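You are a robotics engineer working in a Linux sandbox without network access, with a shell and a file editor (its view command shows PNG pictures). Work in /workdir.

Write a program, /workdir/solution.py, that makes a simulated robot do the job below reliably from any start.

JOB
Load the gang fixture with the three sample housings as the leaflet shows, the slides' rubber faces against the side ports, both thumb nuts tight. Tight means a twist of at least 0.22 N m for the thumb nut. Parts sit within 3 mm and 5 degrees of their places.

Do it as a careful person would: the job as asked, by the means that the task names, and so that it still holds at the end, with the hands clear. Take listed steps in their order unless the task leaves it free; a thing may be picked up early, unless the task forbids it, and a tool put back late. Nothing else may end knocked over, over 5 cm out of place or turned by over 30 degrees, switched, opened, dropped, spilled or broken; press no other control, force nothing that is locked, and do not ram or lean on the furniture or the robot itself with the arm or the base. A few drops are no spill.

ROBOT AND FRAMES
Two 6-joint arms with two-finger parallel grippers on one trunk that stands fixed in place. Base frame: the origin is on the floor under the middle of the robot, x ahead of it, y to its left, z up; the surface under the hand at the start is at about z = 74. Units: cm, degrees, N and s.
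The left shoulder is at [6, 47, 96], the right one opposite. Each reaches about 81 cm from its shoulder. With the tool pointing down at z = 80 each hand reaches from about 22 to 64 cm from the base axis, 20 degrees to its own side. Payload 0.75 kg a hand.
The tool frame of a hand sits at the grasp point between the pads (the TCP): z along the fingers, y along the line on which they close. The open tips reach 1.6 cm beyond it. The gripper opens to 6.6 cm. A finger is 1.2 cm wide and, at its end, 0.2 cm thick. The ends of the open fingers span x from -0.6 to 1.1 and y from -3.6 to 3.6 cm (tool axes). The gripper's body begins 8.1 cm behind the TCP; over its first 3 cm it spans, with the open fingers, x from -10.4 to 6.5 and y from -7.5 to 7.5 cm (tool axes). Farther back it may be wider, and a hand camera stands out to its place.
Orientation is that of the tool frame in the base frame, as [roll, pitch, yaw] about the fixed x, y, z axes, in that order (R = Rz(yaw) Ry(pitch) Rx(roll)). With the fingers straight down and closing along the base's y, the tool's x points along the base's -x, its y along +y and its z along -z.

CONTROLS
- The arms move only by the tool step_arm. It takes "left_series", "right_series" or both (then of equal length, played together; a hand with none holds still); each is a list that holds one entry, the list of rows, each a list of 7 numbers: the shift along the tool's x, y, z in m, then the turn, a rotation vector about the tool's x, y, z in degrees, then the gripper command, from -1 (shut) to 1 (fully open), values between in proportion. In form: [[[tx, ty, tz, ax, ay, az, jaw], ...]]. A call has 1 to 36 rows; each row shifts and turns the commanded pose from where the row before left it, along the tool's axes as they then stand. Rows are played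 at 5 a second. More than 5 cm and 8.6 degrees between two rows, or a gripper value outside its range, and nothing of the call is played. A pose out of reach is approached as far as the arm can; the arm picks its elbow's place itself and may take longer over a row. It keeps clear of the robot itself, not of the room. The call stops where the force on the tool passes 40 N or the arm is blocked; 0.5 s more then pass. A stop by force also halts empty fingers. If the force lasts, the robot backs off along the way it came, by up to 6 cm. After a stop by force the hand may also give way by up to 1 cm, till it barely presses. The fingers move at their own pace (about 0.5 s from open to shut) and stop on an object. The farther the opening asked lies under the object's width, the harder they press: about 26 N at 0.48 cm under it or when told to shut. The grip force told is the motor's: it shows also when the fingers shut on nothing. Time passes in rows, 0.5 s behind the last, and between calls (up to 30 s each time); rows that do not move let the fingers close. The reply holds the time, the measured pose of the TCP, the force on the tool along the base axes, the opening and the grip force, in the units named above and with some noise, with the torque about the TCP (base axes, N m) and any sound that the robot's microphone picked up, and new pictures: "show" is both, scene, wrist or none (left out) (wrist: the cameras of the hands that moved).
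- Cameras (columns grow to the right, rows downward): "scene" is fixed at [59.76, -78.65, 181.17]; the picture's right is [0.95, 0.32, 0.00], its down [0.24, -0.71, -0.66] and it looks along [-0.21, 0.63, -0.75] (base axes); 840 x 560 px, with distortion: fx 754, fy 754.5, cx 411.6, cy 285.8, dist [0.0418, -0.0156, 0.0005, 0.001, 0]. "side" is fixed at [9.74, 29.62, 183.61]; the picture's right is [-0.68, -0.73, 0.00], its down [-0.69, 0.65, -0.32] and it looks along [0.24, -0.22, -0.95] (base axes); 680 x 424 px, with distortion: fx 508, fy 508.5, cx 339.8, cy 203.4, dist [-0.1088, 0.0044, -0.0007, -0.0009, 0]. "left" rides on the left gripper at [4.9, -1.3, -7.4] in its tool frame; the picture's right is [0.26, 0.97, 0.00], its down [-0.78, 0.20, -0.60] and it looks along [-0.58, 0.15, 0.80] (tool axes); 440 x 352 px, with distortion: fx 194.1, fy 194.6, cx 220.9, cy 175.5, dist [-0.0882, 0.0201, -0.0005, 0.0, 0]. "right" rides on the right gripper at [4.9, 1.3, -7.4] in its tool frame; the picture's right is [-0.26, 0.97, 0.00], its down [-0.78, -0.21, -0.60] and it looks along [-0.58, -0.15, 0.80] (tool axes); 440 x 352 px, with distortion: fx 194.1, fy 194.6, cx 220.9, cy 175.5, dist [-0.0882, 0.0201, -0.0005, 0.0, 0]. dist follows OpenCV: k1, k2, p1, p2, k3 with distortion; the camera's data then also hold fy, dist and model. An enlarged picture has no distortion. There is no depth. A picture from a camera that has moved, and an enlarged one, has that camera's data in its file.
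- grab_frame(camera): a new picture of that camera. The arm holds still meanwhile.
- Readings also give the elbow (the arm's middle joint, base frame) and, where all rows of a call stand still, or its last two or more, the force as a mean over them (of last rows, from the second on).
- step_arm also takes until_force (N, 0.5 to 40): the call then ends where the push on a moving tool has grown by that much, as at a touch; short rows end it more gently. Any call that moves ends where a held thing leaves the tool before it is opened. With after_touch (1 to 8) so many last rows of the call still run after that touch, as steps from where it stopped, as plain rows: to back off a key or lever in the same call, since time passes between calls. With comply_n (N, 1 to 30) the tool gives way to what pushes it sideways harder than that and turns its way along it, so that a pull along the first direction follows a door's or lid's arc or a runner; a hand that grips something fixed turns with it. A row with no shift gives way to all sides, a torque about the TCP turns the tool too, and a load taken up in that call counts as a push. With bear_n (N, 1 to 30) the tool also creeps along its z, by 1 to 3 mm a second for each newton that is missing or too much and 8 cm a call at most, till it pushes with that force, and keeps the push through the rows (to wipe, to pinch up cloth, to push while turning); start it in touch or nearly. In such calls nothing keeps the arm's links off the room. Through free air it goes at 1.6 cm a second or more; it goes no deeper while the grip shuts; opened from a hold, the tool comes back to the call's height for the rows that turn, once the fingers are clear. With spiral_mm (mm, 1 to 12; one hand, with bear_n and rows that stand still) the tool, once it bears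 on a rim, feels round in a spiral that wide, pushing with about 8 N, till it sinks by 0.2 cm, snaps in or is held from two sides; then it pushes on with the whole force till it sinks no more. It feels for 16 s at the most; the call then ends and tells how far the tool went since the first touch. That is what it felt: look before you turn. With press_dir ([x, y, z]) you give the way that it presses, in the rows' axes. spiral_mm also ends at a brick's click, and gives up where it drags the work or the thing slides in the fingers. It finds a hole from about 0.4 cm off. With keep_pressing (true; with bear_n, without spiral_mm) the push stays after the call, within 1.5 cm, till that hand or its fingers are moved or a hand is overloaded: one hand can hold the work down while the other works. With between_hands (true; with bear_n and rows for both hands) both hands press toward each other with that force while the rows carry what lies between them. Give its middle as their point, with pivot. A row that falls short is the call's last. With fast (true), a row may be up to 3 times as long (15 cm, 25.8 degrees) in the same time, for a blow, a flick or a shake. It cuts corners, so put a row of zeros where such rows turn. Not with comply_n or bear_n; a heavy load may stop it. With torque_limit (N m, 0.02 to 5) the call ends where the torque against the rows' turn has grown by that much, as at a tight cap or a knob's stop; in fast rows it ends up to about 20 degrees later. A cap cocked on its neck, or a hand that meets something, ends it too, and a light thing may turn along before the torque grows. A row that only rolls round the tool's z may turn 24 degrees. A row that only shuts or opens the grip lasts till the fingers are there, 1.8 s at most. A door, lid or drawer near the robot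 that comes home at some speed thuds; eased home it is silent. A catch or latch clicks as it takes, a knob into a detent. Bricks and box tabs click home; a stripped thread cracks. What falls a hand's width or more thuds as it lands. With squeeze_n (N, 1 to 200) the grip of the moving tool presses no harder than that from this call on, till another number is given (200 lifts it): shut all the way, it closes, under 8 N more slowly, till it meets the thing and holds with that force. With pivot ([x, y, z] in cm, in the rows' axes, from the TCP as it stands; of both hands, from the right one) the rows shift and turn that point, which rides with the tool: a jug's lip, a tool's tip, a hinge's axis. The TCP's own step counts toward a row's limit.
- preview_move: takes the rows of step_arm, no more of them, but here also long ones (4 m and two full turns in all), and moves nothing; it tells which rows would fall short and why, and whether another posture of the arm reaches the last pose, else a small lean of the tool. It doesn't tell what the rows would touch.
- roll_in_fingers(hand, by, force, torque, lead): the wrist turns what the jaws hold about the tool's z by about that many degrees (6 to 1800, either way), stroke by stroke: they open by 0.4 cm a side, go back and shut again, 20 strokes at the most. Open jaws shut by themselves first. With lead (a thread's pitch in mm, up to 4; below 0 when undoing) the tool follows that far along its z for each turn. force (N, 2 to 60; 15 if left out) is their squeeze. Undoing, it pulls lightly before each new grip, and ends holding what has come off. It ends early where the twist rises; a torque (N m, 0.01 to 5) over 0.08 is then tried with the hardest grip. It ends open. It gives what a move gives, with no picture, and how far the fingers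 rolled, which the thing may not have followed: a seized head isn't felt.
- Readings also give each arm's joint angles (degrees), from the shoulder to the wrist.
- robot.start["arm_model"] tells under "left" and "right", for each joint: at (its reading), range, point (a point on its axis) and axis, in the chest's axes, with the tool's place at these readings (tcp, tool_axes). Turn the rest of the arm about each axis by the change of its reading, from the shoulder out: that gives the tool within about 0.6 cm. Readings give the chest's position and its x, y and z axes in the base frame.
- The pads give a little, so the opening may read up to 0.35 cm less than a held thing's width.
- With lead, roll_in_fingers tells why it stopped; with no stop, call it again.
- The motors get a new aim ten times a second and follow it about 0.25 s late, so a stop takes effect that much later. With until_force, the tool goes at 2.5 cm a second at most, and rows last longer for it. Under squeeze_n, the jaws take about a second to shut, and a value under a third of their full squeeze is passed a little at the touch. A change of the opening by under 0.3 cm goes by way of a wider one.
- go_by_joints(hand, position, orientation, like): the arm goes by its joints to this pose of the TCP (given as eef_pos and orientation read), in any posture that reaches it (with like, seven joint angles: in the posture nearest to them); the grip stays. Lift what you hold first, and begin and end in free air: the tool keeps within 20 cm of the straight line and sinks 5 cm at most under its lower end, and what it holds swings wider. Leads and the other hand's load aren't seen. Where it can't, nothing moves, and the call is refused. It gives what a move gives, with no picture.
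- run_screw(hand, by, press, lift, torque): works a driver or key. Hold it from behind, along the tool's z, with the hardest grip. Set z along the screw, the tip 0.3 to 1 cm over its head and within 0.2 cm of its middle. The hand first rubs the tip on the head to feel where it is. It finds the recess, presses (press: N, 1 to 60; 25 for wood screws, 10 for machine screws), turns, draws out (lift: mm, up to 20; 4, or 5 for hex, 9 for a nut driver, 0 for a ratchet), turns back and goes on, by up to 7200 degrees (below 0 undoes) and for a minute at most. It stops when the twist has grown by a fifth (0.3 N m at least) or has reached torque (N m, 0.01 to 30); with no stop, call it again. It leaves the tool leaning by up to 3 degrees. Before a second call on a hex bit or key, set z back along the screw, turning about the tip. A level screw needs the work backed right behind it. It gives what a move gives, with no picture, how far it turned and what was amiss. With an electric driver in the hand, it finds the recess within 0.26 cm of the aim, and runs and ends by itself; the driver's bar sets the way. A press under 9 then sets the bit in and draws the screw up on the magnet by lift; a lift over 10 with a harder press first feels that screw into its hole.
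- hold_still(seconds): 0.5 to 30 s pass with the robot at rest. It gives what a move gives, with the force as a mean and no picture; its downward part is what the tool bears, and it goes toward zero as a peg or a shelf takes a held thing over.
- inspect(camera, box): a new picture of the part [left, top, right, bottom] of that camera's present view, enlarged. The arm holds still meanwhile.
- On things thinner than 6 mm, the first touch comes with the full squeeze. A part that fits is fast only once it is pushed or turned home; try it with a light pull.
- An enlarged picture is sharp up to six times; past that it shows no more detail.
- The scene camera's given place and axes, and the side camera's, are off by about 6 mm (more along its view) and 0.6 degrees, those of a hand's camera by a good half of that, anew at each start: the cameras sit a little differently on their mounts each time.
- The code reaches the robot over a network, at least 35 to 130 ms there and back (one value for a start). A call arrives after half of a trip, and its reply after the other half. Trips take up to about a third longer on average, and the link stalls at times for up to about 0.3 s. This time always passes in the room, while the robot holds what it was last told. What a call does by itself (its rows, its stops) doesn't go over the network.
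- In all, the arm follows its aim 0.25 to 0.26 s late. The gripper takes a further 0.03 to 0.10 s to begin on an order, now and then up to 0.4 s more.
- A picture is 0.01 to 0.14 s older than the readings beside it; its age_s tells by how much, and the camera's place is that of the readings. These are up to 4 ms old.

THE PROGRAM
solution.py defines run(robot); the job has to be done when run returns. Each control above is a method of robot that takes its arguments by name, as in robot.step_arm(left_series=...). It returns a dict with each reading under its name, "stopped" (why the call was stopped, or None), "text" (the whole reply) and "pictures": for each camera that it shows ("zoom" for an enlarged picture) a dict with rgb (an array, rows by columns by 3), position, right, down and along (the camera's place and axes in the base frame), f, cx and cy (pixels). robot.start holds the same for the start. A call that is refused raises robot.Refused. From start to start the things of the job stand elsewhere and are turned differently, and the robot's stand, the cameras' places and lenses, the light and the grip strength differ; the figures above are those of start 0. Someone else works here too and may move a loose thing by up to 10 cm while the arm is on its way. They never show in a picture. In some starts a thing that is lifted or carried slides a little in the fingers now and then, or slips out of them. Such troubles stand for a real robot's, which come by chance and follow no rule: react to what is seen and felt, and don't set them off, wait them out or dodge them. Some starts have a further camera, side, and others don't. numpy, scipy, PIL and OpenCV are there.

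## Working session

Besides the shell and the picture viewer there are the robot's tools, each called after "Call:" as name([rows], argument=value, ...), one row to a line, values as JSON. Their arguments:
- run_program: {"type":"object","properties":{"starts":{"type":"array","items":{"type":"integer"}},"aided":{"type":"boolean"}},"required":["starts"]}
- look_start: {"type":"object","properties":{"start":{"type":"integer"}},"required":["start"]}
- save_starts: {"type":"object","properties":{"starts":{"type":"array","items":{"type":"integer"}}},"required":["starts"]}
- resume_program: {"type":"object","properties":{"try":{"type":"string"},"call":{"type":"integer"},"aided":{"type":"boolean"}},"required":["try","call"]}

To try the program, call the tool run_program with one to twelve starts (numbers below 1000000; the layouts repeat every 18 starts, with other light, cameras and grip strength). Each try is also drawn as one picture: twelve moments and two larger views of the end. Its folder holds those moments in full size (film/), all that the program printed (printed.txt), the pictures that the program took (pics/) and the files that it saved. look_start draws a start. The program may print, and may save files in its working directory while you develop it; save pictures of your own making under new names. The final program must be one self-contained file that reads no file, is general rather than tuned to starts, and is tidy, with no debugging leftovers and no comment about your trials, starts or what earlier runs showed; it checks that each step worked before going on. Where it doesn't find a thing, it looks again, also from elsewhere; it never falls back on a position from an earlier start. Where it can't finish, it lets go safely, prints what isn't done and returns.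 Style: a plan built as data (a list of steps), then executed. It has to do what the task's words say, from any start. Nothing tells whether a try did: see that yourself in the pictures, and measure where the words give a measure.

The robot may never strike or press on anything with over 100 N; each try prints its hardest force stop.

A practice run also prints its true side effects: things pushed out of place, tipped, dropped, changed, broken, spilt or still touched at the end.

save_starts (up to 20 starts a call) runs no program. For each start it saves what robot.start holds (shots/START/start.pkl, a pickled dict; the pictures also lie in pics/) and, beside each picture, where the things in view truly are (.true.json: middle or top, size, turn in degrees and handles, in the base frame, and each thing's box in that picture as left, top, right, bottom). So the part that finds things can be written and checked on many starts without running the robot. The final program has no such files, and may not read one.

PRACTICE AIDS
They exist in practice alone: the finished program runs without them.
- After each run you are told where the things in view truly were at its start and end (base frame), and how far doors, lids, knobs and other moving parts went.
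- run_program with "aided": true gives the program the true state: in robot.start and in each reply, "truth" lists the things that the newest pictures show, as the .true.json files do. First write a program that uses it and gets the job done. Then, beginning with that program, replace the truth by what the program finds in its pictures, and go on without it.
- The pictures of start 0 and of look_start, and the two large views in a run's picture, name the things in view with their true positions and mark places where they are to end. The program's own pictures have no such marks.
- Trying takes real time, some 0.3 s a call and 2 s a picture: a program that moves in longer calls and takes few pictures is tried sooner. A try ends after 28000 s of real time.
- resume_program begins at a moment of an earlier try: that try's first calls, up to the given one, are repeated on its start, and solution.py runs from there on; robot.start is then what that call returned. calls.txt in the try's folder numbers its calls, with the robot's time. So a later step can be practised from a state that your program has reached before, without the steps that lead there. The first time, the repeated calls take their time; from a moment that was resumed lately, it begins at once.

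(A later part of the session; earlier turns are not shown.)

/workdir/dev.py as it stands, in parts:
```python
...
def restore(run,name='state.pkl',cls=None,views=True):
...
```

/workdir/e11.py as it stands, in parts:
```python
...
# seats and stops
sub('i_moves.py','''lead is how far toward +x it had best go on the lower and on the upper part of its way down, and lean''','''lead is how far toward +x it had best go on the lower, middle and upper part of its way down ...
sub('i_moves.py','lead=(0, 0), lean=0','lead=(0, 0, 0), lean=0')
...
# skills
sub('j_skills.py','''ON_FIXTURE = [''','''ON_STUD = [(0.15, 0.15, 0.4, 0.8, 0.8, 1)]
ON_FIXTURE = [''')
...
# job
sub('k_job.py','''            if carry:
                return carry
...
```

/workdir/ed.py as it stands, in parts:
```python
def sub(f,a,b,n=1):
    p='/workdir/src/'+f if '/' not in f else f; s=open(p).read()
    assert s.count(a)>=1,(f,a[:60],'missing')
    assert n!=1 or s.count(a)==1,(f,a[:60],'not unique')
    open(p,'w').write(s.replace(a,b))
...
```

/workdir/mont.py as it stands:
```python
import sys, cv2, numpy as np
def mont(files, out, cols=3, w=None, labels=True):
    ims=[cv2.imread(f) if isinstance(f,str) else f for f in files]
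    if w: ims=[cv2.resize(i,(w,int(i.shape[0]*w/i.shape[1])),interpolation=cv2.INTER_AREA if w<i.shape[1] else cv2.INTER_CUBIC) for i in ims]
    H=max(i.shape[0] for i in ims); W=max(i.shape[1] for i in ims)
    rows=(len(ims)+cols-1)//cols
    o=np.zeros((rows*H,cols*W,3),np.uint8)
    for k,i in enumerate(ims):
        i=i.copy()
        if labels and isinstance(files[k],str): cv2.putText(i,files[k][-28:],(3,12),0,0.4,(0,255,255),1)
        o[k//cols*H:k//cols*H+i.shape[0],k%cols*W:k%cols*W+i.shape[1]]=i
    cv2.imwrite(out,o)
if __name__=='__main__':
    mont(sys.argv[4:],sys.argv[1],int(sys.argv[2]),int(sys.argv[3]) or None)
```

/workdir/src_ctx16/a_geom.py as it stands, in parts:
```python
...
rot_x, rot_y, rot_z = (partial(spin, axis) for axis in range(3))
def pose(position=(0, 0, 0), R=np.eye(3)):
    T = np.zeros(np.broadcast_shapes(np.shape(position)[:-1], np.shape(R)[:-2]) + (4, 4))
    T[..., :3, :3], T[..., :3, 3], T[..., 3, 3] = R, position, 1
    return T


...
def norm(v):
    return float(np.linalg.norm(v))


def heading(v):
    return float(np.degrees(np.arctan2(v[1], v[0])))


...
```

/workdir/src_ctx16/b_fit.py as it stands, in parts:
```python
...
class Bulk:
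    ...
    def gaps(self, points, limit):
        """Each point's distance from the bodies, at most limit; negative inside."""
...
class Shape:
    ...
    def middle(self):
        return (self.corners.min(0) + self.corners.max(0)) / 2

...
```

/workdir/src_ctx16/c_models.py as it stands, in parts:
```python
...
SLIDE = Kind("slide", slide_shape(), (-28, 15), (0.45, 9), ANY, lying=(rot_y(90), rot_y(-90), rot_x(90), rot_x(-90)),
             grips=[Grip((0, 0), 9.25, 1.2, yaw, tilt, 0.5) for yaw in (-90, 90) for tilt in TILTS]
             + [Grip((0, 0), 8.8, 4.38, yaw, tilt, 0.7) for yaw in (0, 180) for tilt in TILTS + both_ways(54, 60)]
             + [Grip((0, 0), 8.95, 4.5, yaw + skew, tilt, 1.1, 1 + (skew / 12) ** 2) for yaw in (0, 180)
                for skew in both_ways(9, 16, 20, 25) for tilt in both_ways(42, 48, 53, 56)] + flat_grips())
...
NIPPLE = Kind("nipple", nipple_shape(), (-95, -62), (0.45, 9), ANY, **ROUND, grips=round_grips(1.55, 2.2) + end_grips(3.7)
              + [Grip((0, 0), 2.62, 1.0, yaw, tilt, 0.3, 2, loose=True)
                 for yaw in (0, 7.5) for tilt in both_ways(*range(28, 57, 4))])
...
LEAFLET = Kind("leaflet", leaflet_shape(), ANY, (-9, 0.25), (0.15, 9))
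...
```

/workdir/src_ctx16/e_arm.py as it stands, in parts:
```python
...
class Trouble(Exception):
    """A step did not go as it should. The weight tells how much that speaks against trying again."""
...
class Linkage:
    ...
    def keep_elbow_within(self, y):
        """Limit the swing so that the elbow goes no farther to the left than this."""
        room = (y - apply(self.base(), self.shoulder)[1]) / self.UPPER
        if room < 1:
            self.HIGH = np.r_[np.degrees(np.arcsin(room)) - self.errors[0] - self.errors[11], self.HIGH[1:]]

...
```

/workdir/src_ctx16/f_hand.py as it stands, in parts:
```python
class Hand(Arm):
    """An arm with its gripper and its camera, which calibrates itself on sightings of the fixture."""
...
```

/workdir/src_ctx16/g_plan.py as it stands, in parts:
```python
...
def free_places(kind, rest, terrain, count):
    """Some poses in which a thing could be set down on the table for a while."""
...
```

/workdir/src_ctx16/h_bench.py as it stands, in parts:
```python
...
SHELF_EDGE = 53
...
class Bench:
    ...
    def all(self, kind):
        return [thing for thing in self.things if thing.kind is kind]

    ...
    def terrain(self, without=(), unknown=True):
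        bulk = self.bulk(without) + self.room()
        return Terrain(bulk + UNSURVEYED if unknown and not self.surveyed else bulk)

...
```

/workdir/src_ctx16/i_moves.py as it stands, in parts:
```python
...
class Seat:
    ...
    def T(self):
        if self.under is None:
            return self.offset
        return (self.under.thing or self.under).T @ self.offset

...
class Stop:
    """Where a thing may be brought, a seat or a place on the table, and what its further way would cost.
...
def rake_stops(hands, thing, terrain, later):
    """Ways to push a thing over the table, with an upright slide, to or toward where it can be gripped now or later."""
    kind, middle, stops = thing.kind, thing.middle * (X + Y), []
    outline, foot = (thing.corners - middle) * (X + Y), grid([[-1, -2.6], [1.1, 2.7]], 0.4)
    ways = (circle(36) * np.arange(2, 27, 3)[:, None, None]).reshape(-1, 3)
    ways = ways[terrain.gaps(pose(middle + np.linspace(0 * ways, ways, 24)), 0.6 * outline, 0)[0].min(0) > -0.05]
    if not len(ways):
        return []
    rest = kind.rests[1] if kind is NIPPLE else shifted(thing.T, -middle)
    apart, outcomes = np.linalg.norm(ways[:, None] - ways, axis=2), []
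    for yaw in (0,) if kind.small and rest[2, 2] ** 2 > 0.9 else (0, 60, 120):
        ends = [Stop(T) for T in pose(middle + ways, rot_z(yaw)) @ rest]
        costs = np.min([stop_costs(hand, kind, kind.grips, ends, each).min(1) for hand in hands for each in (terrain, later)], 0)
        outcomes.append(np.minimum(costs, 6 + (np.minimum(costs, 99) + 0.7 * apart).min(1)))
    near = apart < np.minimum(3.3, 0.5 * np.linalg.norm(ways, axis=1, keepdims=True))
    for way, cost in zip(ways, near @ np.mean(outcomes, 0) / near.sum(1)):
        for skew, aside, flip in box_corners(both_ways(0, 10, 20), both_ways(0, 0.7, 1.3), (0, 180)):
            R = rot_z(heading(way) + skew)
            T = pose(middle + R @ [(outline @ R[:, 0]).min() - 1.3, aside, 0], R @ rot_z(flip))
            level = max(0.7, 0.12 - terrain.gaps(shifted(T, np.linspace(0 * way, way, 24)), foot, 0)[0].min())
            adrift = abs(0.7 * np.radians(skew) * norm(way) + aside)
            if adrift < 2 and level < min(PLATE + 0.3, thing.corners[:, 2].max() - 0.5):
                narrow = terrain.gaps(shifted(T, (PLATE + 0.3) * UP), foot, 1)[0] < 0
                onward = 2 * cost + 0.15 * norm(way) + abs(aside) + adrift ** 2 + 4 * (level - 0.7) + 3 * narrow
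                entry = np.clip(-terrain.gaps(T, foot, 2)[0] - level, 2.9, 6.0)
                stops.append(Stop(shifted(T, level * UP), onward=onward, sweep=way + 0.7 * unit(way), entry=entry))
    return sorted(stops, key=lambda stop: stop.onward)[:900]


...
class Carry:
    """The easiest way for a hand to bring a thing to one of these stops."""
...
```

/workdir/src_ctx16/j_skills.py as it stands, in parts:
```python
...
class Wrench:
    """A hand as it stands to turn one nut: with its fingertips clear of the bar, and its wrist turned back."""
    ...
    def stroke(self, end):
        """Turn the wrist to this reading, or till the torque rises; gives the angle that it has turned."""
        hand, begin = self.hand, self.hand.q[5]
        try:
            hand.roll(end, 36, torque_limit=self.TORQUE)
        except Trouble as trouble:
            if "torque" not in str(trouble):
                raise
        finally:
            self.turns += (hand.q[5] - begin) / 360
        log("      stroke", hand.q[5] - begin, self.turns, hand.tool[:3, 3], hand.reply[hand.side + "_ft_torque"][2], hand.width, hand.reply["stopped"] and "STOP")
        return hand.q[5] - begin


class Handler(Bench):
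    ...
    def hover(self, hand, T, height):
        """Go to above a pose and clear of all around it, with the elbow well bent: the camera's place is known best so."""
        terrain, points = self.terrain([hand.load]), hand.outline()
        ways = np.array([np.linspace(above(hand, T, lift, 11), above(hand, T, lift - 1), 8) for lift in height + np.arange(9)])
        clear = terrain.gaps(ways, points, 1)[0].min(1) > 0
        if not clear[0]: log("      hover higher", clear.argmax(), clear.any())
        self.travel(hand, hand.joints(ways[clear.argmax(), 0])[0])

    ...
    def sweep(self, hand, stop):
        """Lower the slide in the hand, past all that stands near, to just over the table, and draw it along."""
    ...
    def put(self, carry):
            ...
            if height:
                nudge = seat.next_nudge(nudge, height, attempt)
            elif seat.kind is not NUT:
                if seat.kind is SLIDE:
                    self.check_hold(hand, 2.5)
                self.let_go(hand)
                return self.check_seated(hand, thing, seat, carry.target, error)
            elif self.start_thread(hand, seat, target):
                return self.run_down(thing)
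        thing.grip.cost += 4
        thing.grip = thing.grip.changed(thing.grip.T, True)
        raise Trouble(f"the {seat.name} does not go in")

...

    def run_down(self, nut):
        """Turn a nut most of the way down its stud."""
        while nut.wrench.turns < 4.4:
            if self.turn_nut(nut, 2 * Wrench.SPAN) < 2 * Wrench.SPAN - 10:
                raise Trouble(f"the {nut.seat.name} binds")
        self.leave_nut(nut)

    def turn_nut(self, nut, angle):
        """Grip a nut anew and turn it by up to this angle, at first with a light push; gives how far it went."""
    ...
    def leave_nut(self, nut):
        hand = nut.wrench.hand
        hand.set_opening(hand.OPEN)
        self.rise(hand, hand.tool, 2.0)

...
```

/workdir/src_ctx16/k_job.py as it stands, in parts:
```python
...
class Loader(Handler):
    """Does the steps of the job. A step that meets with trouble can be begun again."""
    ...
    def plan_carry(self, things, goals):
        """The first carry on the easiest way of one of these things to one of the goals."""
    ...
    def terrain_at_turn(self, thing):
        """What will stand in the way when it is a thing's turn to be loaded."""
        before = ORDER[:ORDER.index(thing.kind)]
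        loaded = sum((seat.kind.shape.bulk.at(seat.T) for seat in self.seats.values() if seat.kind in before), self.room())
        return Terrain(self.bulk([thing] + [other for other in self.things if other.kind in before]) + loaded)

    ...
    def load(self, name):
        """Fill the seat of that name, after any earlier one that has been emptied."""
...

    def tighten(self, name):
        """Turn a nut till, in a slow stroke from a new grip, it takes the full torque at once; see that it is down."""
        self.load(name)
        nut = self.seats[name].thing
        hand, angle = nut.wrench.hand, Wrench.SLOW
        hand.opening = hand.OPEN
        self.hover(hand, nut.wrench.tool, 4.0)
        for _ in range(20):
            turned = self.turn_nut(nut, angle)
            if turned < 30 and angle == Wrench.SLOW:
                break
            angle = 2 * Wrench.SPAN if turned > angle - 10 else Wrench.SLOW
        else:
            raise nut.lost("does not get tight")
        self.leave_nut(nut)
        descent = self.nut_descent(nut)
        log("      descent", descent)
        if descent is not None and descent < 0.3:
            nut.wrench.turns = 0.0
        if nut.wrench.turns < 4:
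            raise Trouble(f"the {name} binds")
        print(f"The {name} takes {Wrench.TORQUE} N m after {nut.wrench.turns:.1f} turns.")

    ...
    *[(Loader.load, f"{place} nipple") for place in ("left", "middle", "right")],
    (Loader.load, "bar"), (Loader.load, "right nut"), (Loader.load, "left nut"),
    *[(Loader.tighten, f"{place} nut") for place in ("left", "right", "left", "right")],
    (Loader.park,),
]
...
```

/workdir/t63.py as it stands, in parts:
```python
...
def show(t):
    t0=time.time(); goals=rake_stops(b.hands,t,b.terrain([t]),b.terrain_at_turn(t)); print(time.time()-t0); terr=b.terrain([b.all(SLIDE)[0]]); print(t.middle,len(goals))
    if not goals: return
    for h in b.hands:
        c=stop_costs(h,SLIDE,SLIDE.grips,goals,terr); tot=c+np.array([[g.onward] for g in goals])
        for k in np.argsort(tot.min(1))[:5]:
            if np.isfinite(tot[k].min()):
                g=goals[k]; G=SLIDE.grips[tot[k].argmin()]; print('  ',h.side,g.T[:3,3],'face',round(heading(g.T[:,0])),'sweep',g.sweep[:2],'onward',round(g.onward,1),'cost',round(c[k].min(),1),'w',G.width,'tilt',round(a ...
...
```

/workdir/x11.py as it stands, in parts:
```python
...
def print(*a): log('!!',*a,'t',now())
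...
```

```bash
cd /workdir && cat dev.py | head -60; cat build.sh; python3 - <<'E'
import json,glob
fs=sorted(glob.glob('/workdir/runs/049_start103/pics/*.png'),key=lambda f:int(f.split('/')[-1].split('_')[0]))
print([f.split('/')[-1][:-4] for f in fs if 'zoom' in f and 270<int(f.split('/')[-1].split('_')[0])<460])
print([f.split('/')[-1][:-4] for f in fs][-12:])
E
```

```text
import os
os.environ['OMP_NUM_THREADS']=os.environ['OPENBLAS_NUM_THREADS']='1'
from scipy.optimize import least_squares
import glob, pickle, json, time
for f in sorted(glob.glob('/workdir/src/[a-z]_*.py')): exec(compile(open(f).read(),f,'exec'))
from mont import mont
def overlay(view,shape,T,k=1,col=(0,255,0),im=None,gamma=0.6,step=2.):
    if im is None:
        im=(255*(view.rgb/255.)**gamma).astype(np.uint8)[...,::-1].copy()
        im=cv2.resize(im,None,fx=k,fy=k,interpolation=cv2.INTER_CUBIC)
    _,px,_=shape.visible_edges(view,T,step)
    for u in (px+.5)*k-.5:
        im[int(round(u[1]))%im.shape[0],int(round(u[0]))%im.shape[1]]=col
    return im
def load(p): return pickle.load(open(p,'rb'))
np.set_printoptions(precision=2,suppress=True,linewidth=170)
def bundle(make,P,free,items,reaches=(6,4,3,2,2),psig=0.15,step=4.,verbose=True):
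    """items: dicts with view,T,sig ; refines P (dict) and the poses."""
    P=dict(P); P00=dict(P)
    for it in items: it.setdefault('T0',it['T'].copy()); it.setdefault('tw',np.zeros(6))
    for reach in reaches:
        S=make(P); Ss=[make({**P,k:P[k]+1e-5}) for k in free]; n=len(free); N=n+6*len(items)
        blocks=[]
        for i,it in enumerate(items):
            v,T=it['view'],it['T']; eye=apply(inverse(T),v.eye); sp=step*v.pixel_size(apply(T,S.middle))*1.00137
            X,D=S.edges(eye,sp); keep=v.inside(v.project(apply(T,X)),3)
            keep[keep]=~S.bulk.hides(eye,X[keep])&~v.blockers.hides(v.eye,apply(T,X[keep]))
            px=v.project(apply(T,X[keep])); nr=unit(v.project(apply(T,(X+.01*D)[keep]))-px)[:,::-1]*[1,-1]
            J=np.zeros((len(px),n+6))
            for j,Sj in enumerate(Ss):
                Xj=Sj.edges(eye,sp)[0]
                if len(Xj)==len(X): J[:,j]=((v.project(apply(T,Xj[keep]))-px)*nr).sum(1)/1e-5
            for j in range(6): J[:,n+j]=((v.project(apply(twisted(it['T0'],it['tw']+.001*np.eye(6)[j],it['T0'][:3,3]),X[keep]))-px)*nr).sum(1)/.001
            blocks.append((np.r_[:n,n+6*i:n+6*i+6],J,*v.edge_peaks(px,nr,reach+1,1))); v.blurred={}
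            if not len(px): blocks.pop()
        pr=np.r_[np.full(n,psig),np.concatenate([it['sig'] for it in items])]**-2.
        cur=np.r_[[P[k]-P00[k] for k in free],np.concatenate([it['tw'] for it in items])]; d=np.zeros(N)
        for width in np.geomspace(.6*reach,.3*reach,4):
            H=np.diag(pr); g=-pr*cur; sh=[]
            for idx,J,off,st in blocks:
                miss=off-(J@d[idx])[:,None]; W=st*np.exp(-.5*(miss/width)**2); b=np.arange(len(J)),W.argmax(1); w=W[b]/(2*width)**2
                H[np.ix_(idx,idx)]+=J.T@(J*w[:,None]); g[idx]+=J.T@(w*off[b]); sh.append(((abs(miss[b])<1.1)&(st[b]>.33)).mean())
            d=np.linalg.solve(H,g)
        for j,k in enumerate(free): P[k]+=d[j]
        for i,it in enumerate(items): it['tw']=it['tw']+d[n+6*i:n+6*i+6]; it['T']=twisted(it['T0'],it['tw'],it['T0'][:3,3]); it['share']=sh[i]
        if verbose: print(reach,np.mean(sh))
    sd=np.sqrt(np.diag(np.linalg.inv(H)))
    print(', '.join(f'{k}={P[k]:.3f}'+(f'(?{sd[j]:.2f})' if sd[j]>.02 else '') for j,k in enumerate(free)))
    return P
def log(*a): print(*[round(x, 2) if isinstance(x, float) else x for x in a])
KINDS={k.name:k for k in globals().values() if isinstance(k,Kind)}
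class FakeRobot:
    def __init__(s,n=0): s.start=load(f'/workdir/shots/{n}/start.pkl')
    def grab_frame(s,camera): return dict(pictures={camera:s.start['pictures'][camera]})
def restore(run,name='state.pkl',cls=None,views=True):
    S=load(f'/workdir/runs/{run}/{name}'); b=(cls or Bench)(FakeRobot()); H={h.side:h for h in b.hands}
    for k,d in S['hands'].items(): H[k].__dict__.update(d)
    if run.startswith('016'):
        for h in b.hands: h.stand=shifted(h.stand,0.2*UP)
    if os.path.exists(f'/workdir/runs/{run}/views.pkl') and views:
#!/bin/sh
# build.sh [extra files] : concatenates src into solution.py
cd /workdir; cat src/*.py "$@" > solution.py
['278_zoom', '336_zoom', '338_zoom', '346_zoom', '347_zoom', '360_zoom', '362_zoom', '369_zoom', '370_zoom', '383_zoom', '385_zoom', '392_zoom', '393_zoom', '404_zoom', '407_zoom', '414_zoom', '415_zoom', '438_zoom', '444_zoom', '445_zoom', '448_zoom', '455_zoom']
['860_left', '862_left', '865_zoom', '869_left', '871_left', '874_zoom', '878_left', '881_left', '883_zoom', '887_left', '889_left', '892_zoom']
```

```bash
cd /workdir && python3 - <<'E'
import cv2,numpy as np
R='/workdir/runs/049_start103/pics/'
ims=[cv2.resize(cv2.imread(R+n+'.png'),(440,352)) for n in ('336_zoom','883_zoom','892_zoom','338_zoom','887_left','889_left')]
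cv2.imwrite('tmp/show.png',np.vstack([np.hstack(ims[:3]),np.hstack(ims[3:])]))
E
cat > t87.py <<'E'
from dev import *
b=restore('045_start85','step4.pkl',Loader,views=False); b.surveyed=True
for h in b.hands: h.q=h.rest.copy(); h.keep_elbow_within(SHELF_EDGE-5.5)
L=b.all(LEAFLET)[0]; print('leaflet',L.T[:3,3],heading(L.T[:,0]))
for t in b.things: print(t.kind.name,t.middle,end='; ')
print()
n=min(b.all(NIPPLE),key=lambda t:norm(t.middle-[14.5,-5,0]))
for x,y,yaw in ((19.1,5.8,-55),(19.1,5.8,125),(18.8,5.8,-55),(19.4,5.8,-55)):
    n.T=pose([x,y,0],rot_z(yaw))@NIPPLE.rests[1]
    ter=b.terrain([n])
    g=[Carry(h,n,[Stop(T) for T in free_places(NIPPLE,pose(),ter,50)]+[Stop(T) for T in free_places(NIPPLE,NIPPLE.rests[1],ter,50)],ter).cost for h in b.hands]
    t=time.time(); goals=rake_stops(b.hands,n,ter,b.terrain_at_turn(n))
    c=goals and b.plan_carry(b.all(SLIDE),goals)
    print(x,y,yaw,'grip',g,'goals',len(goals),c and (c.hand.side,c.target[:3,3],c.stop.sweep,c.cost),round(time.time()-t,1))
E
python3 t87.py
```

```text
leaflet [20.49 -8.14  0.  ] 0.9946733910253687
fixture [0.   0.   7.44]; housing [ 1.07 21.81  5.23]; housing [ 7.37 36.8   5.23]; housing [-0.93 46.17  5.33]; slide [  3.09 -23.36   5.78]; slide [ -6.61 -22.91   5.9 ]; slide [ -1.87 -23.06   5.74]; bar [-17.29   2.6    0.6 ]; leaflet [28.34 -8.01 13.25]; sleeve [ 12.4  -21.57   0.93]; sleeve [-18.77 -18.98   0.93]; sleeve [-17.02 -28.13   0.93]; nipple [14.44 -5.37  1.85]; nipple [ 12.14 -31.67   1.85]; nipple [ 15.41 -10.06   1.85]; nut [-18.58  34.86   0.9 ]; nut [-12.84  23.52   0.9 ]; nipple holder [  1.89 -33.03   1.05]; slide holder [ -1.8  -23.11   1.5 ]; 
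19.1 5.8 -55 grip [inf, inf] goals 132 ('left', array([17.33,  3.25,  0.7 ]), array([-2.03, 11.52,  0.  ]), np.float64(13.030574124878807)) 2.0
19.1 5.8 125 grip [np.float64(9.399570243188506), inf] goals 0 [] 0.1
18.8 5.8 -55 grip [inf, inf] goals 244 ('left', array([17.5 ,  2.82,  0.7 ]), array([-2.03, 11.52,  0.  ]), np.float64(10.873029200555258)) 2.1
19.4 5.8 -55 grip [inf, inf] goals 0 [] 0.1
```

View /workdir/tmp/show.png

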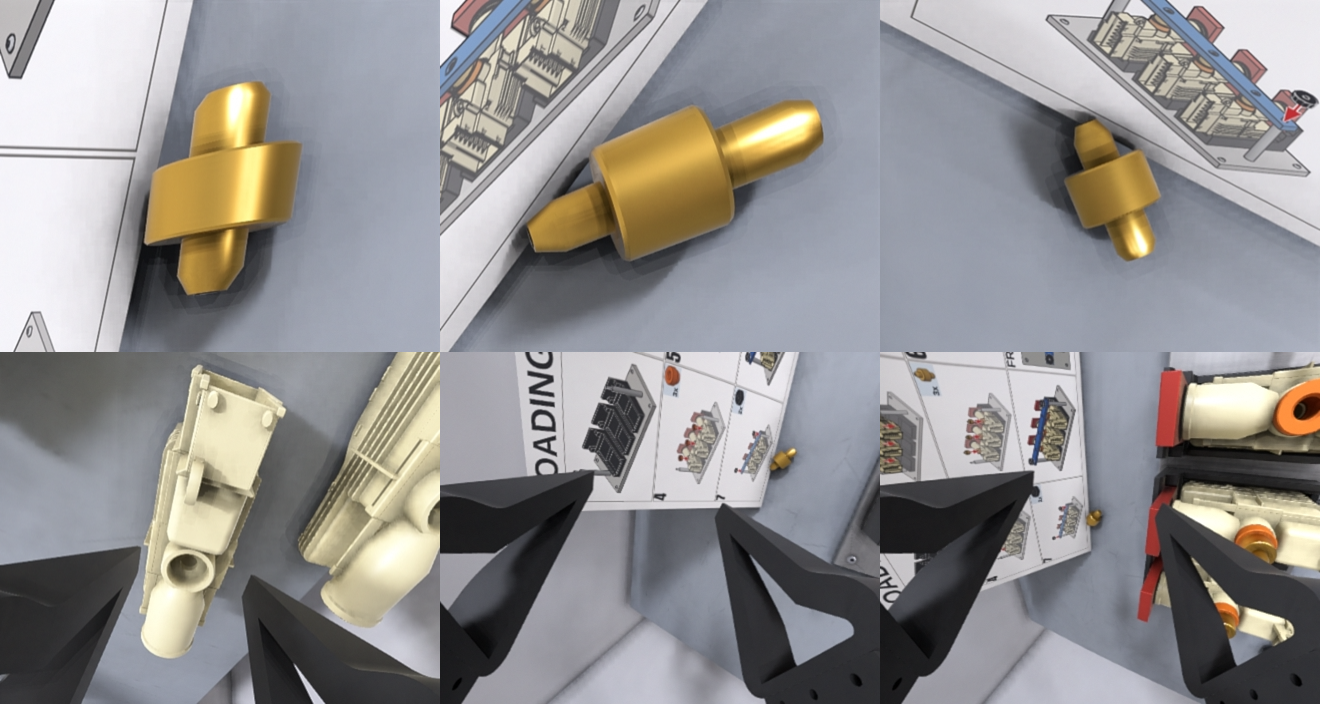

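```bash
cd /workdir && nproc && python3 - <<'E'
from ed import *
sub('i_moves.py',"""    ways = ways[terrain.gaps(pose(middle + np.linspace(0 * ways, ways, 24)), 0.6 * outline, 0)[0].min(0) > -0.05]
    if not len(ways):
        return []
""","""    tracks = pose(middle + np.linspace(0 * ways, ways, 24))
    free = [terrain.gaps(tracks, share * outline, 0)[0].min(0) > -0.05 for share in (0.6, 0.4, 0.2)]
    ways = ways[next(filter(np.any, free), free[0])]
    if not len(ways):
        return []
""")
sub('j_skills.py',"""                return self.run_down(thing)
""","""                return self.leave_nut(thing)
""")
sub('j_skills.py','''    def run_down(self, nut):
        """Turn a nut most of the way down its stud."""
        while nut.wrench.turns < 4.4:
            if self.turn_nut(nut, 2 * Wrench.SPAN) < 2 * Wrench.SPAN - 10:
                raise Trouble(f"the {nut.seat.name} binds")
        self.leave_nut(nut)

''','')
sub('k_job.py','''    def tighten(self, name):
        """Turn a nut till, in a slow stroke from a new grip, it takes the full torque at once; see that it is down."""
        self.load(name)
        nut = self.seats[name].thing
        hand, angle = nut.wrench.hand, Wrench.SLOW
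        hand.opening = hand.OPEN
        self.hover(hand, nut.wrench.tool, 4.0)
        for _ in range(20):
''','''    def go_to_nut(self, name):
        """Start the nut of that name on its stud, unless it is on it, and bring the open hand over it."""
        self.load(name)
        nut = self.seats[name].thing
        nut.wrench.hand.opening = Hand.OPEN
        self.hover(nut.wrench.hand, nut.wrench.tool, 4.0)
        return nut

    def run_down(self, name):
        """Turn a nut most of the way down its stud, so that the bar stays level when the other one is tightened."""
        nut = self.go_to_nut(name)
        while nut.wrench.turns < 4.4:
            if self.turn_nut(nut, 2 * Wrench.SPAN) < 30:
                raise Trouble(f"the {name} binds")
        self.leave_nut(nut)

    def tighten(self, name):
        """Turn a nut till, in a slow stroke from a new grip, it takes the full torque at once; see that it is down."""
        nut, angle = self.go_to_nut(name), Wrench.SLOW
        for _ in range(20):
''')
sub('k_job.py','''    (Loader.load, "bar"), (Loader.load, "right nut"), (Loader.load, "left nut"),
''','''    (Loader.load, "bar"),
    *[(step, f"{place} nut") for place in ("right", "left") for step in (Loader.load, Loader.run_down)],
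''')
E
cat > t88.py <<'E'
from dev import *
import sys, multiprocessing as mp
run=sys.argv[1]
b=restore(run,'step4.pkl',Loader,views=False); b.surveyed=True
for h in b.hands: h.q=h.rest.copy(); h.keep_elbow_within(SHELF_EDGE-5.5)
L=b.all(LEAFLET)[0]; print('leaflet',L.T[:3,3],heading(L.T[:,0]))
n=min(b.all(NIPPLE),key=lambda t:norm(t.middle-[14.5,-5,0]))
b.things=[t for t in b.things if t is n or not(t.kind.small and t.middle[0]>9 and abs(t.middle[1])<18)]
def f(a):
    x,y,yaw=a
    n.T=pose([x,y,0],rot_z(yaw))@NIPPLE.rests[1]
    ter=b.terrain([n])
    st=[Stop(T) for T in free_places(NIPPLE,pose(),ter,30)]+[Stop(T) for T in free_places(NIPPLE,NIPPLE.rests[1],ter,60)]
    if min(Carry(h,n,st,ter).cost for h in b.hands)<99: return ' grip  '
    goals=rake_stops(b.hands,n,ter,b.terrain_at_turn(n))
    if not goals: return ' nogoal'
    c=b.plan_carry(b.all(SLIDE),goals)
    if not c: return ' NONE  '
    if c.stop.sweep is None: return ' relay '
    return '%3d,%3d'%tuple(c.stop.sweep[:2].round())
ys=np.arange(-15,13,3.)
foot=lambda y:L.T[0,3]-np.tan(np.radians(heading(L.T[:,0])))*(y-L.T[1,3])
with mp.Pool(int(sys.argv[2])) as p:
    for yaw in (-50,50):
        print('axis',yaw,' '.join('%7d'%y for y in ys))
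        for k,xf in enumerate((lambda y:10.4,lambda y:13,lambda y:(foot(y)+9)/2+1.5,lambda y:foot(y)-1.2)):
            print('x %5.1f'%xf(0),' ',' '.join(p.map(f,[(xf(y),y,yaw) for y in ys])),flush=True)
E
free -g | head -2; time python3 t88.py 045_start85 $(nproc)
```

```text
2
               total        used        free      shared  buff/cache   available
Mem:               3           0           3           0           0           3
leaflet [20.49 -8.14  0.  ] 0.9946733910253687
axis -50     -15     -12      -9      -6      -3       0       3       6       9      12
x  10.4     3, -5   0, -6   4, 20   5, 26   4, 20   0, 24   0, 21   0, 18   0, 15   0, 12
x  13.0     6,-10   6,-10   4, 20   5, 26   4, 23   0, 21   0, 18   0, 15  grip    grip  
x  16.2     0, -6  -6, -7  -6,-10   0, 21   0, 18   0, 21  grip    grip    grip    grip  
x  19.1     0, -6   0,  3  relay    0,  3  -2, 12  -2, 12   0, 15  -2, 12  -2, 12  -1,  6
axis 50     -15     -12      -9      -6      -3       0       3       6       9      12
x  10.4     0, -6   0, -9   4, 20   5, 26   4, 20   0, 24   0, 21   0, 18  grip    grip  
x  13.0     6,-10   6,-10   4, 20   4, 23   4, 23   0, 21  grip    grip    grip    grip  
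x  16.2     0, -6   0, -9  -6,-10   0, 21   4, 20   0, 21   0, 18  grip    grip    grip  
x  19.1     0, -6   0,  3  relay    0,  3  -2, 12  -2, 12   0, 15  -2, 12  grip    grip  
real	4m17.824s
user	7m22.110s
sys	0m12.716s
```

```bash
cd /workdir
python3 - <<'E'
from ed import *
sub('j_skills.py','''hand.reply[hand.side + "_ft_torque"][2], hand.width''','''hand.reply[hand.side + "_ft_torque"][2], hand.reply[hand.side + "_contact_force"], hand.width''')
E
./build.sh xlog.py x11.py && python3 -c "import ast;ast.parse(open('solution.py').read())"
```

```text
(no output)
```

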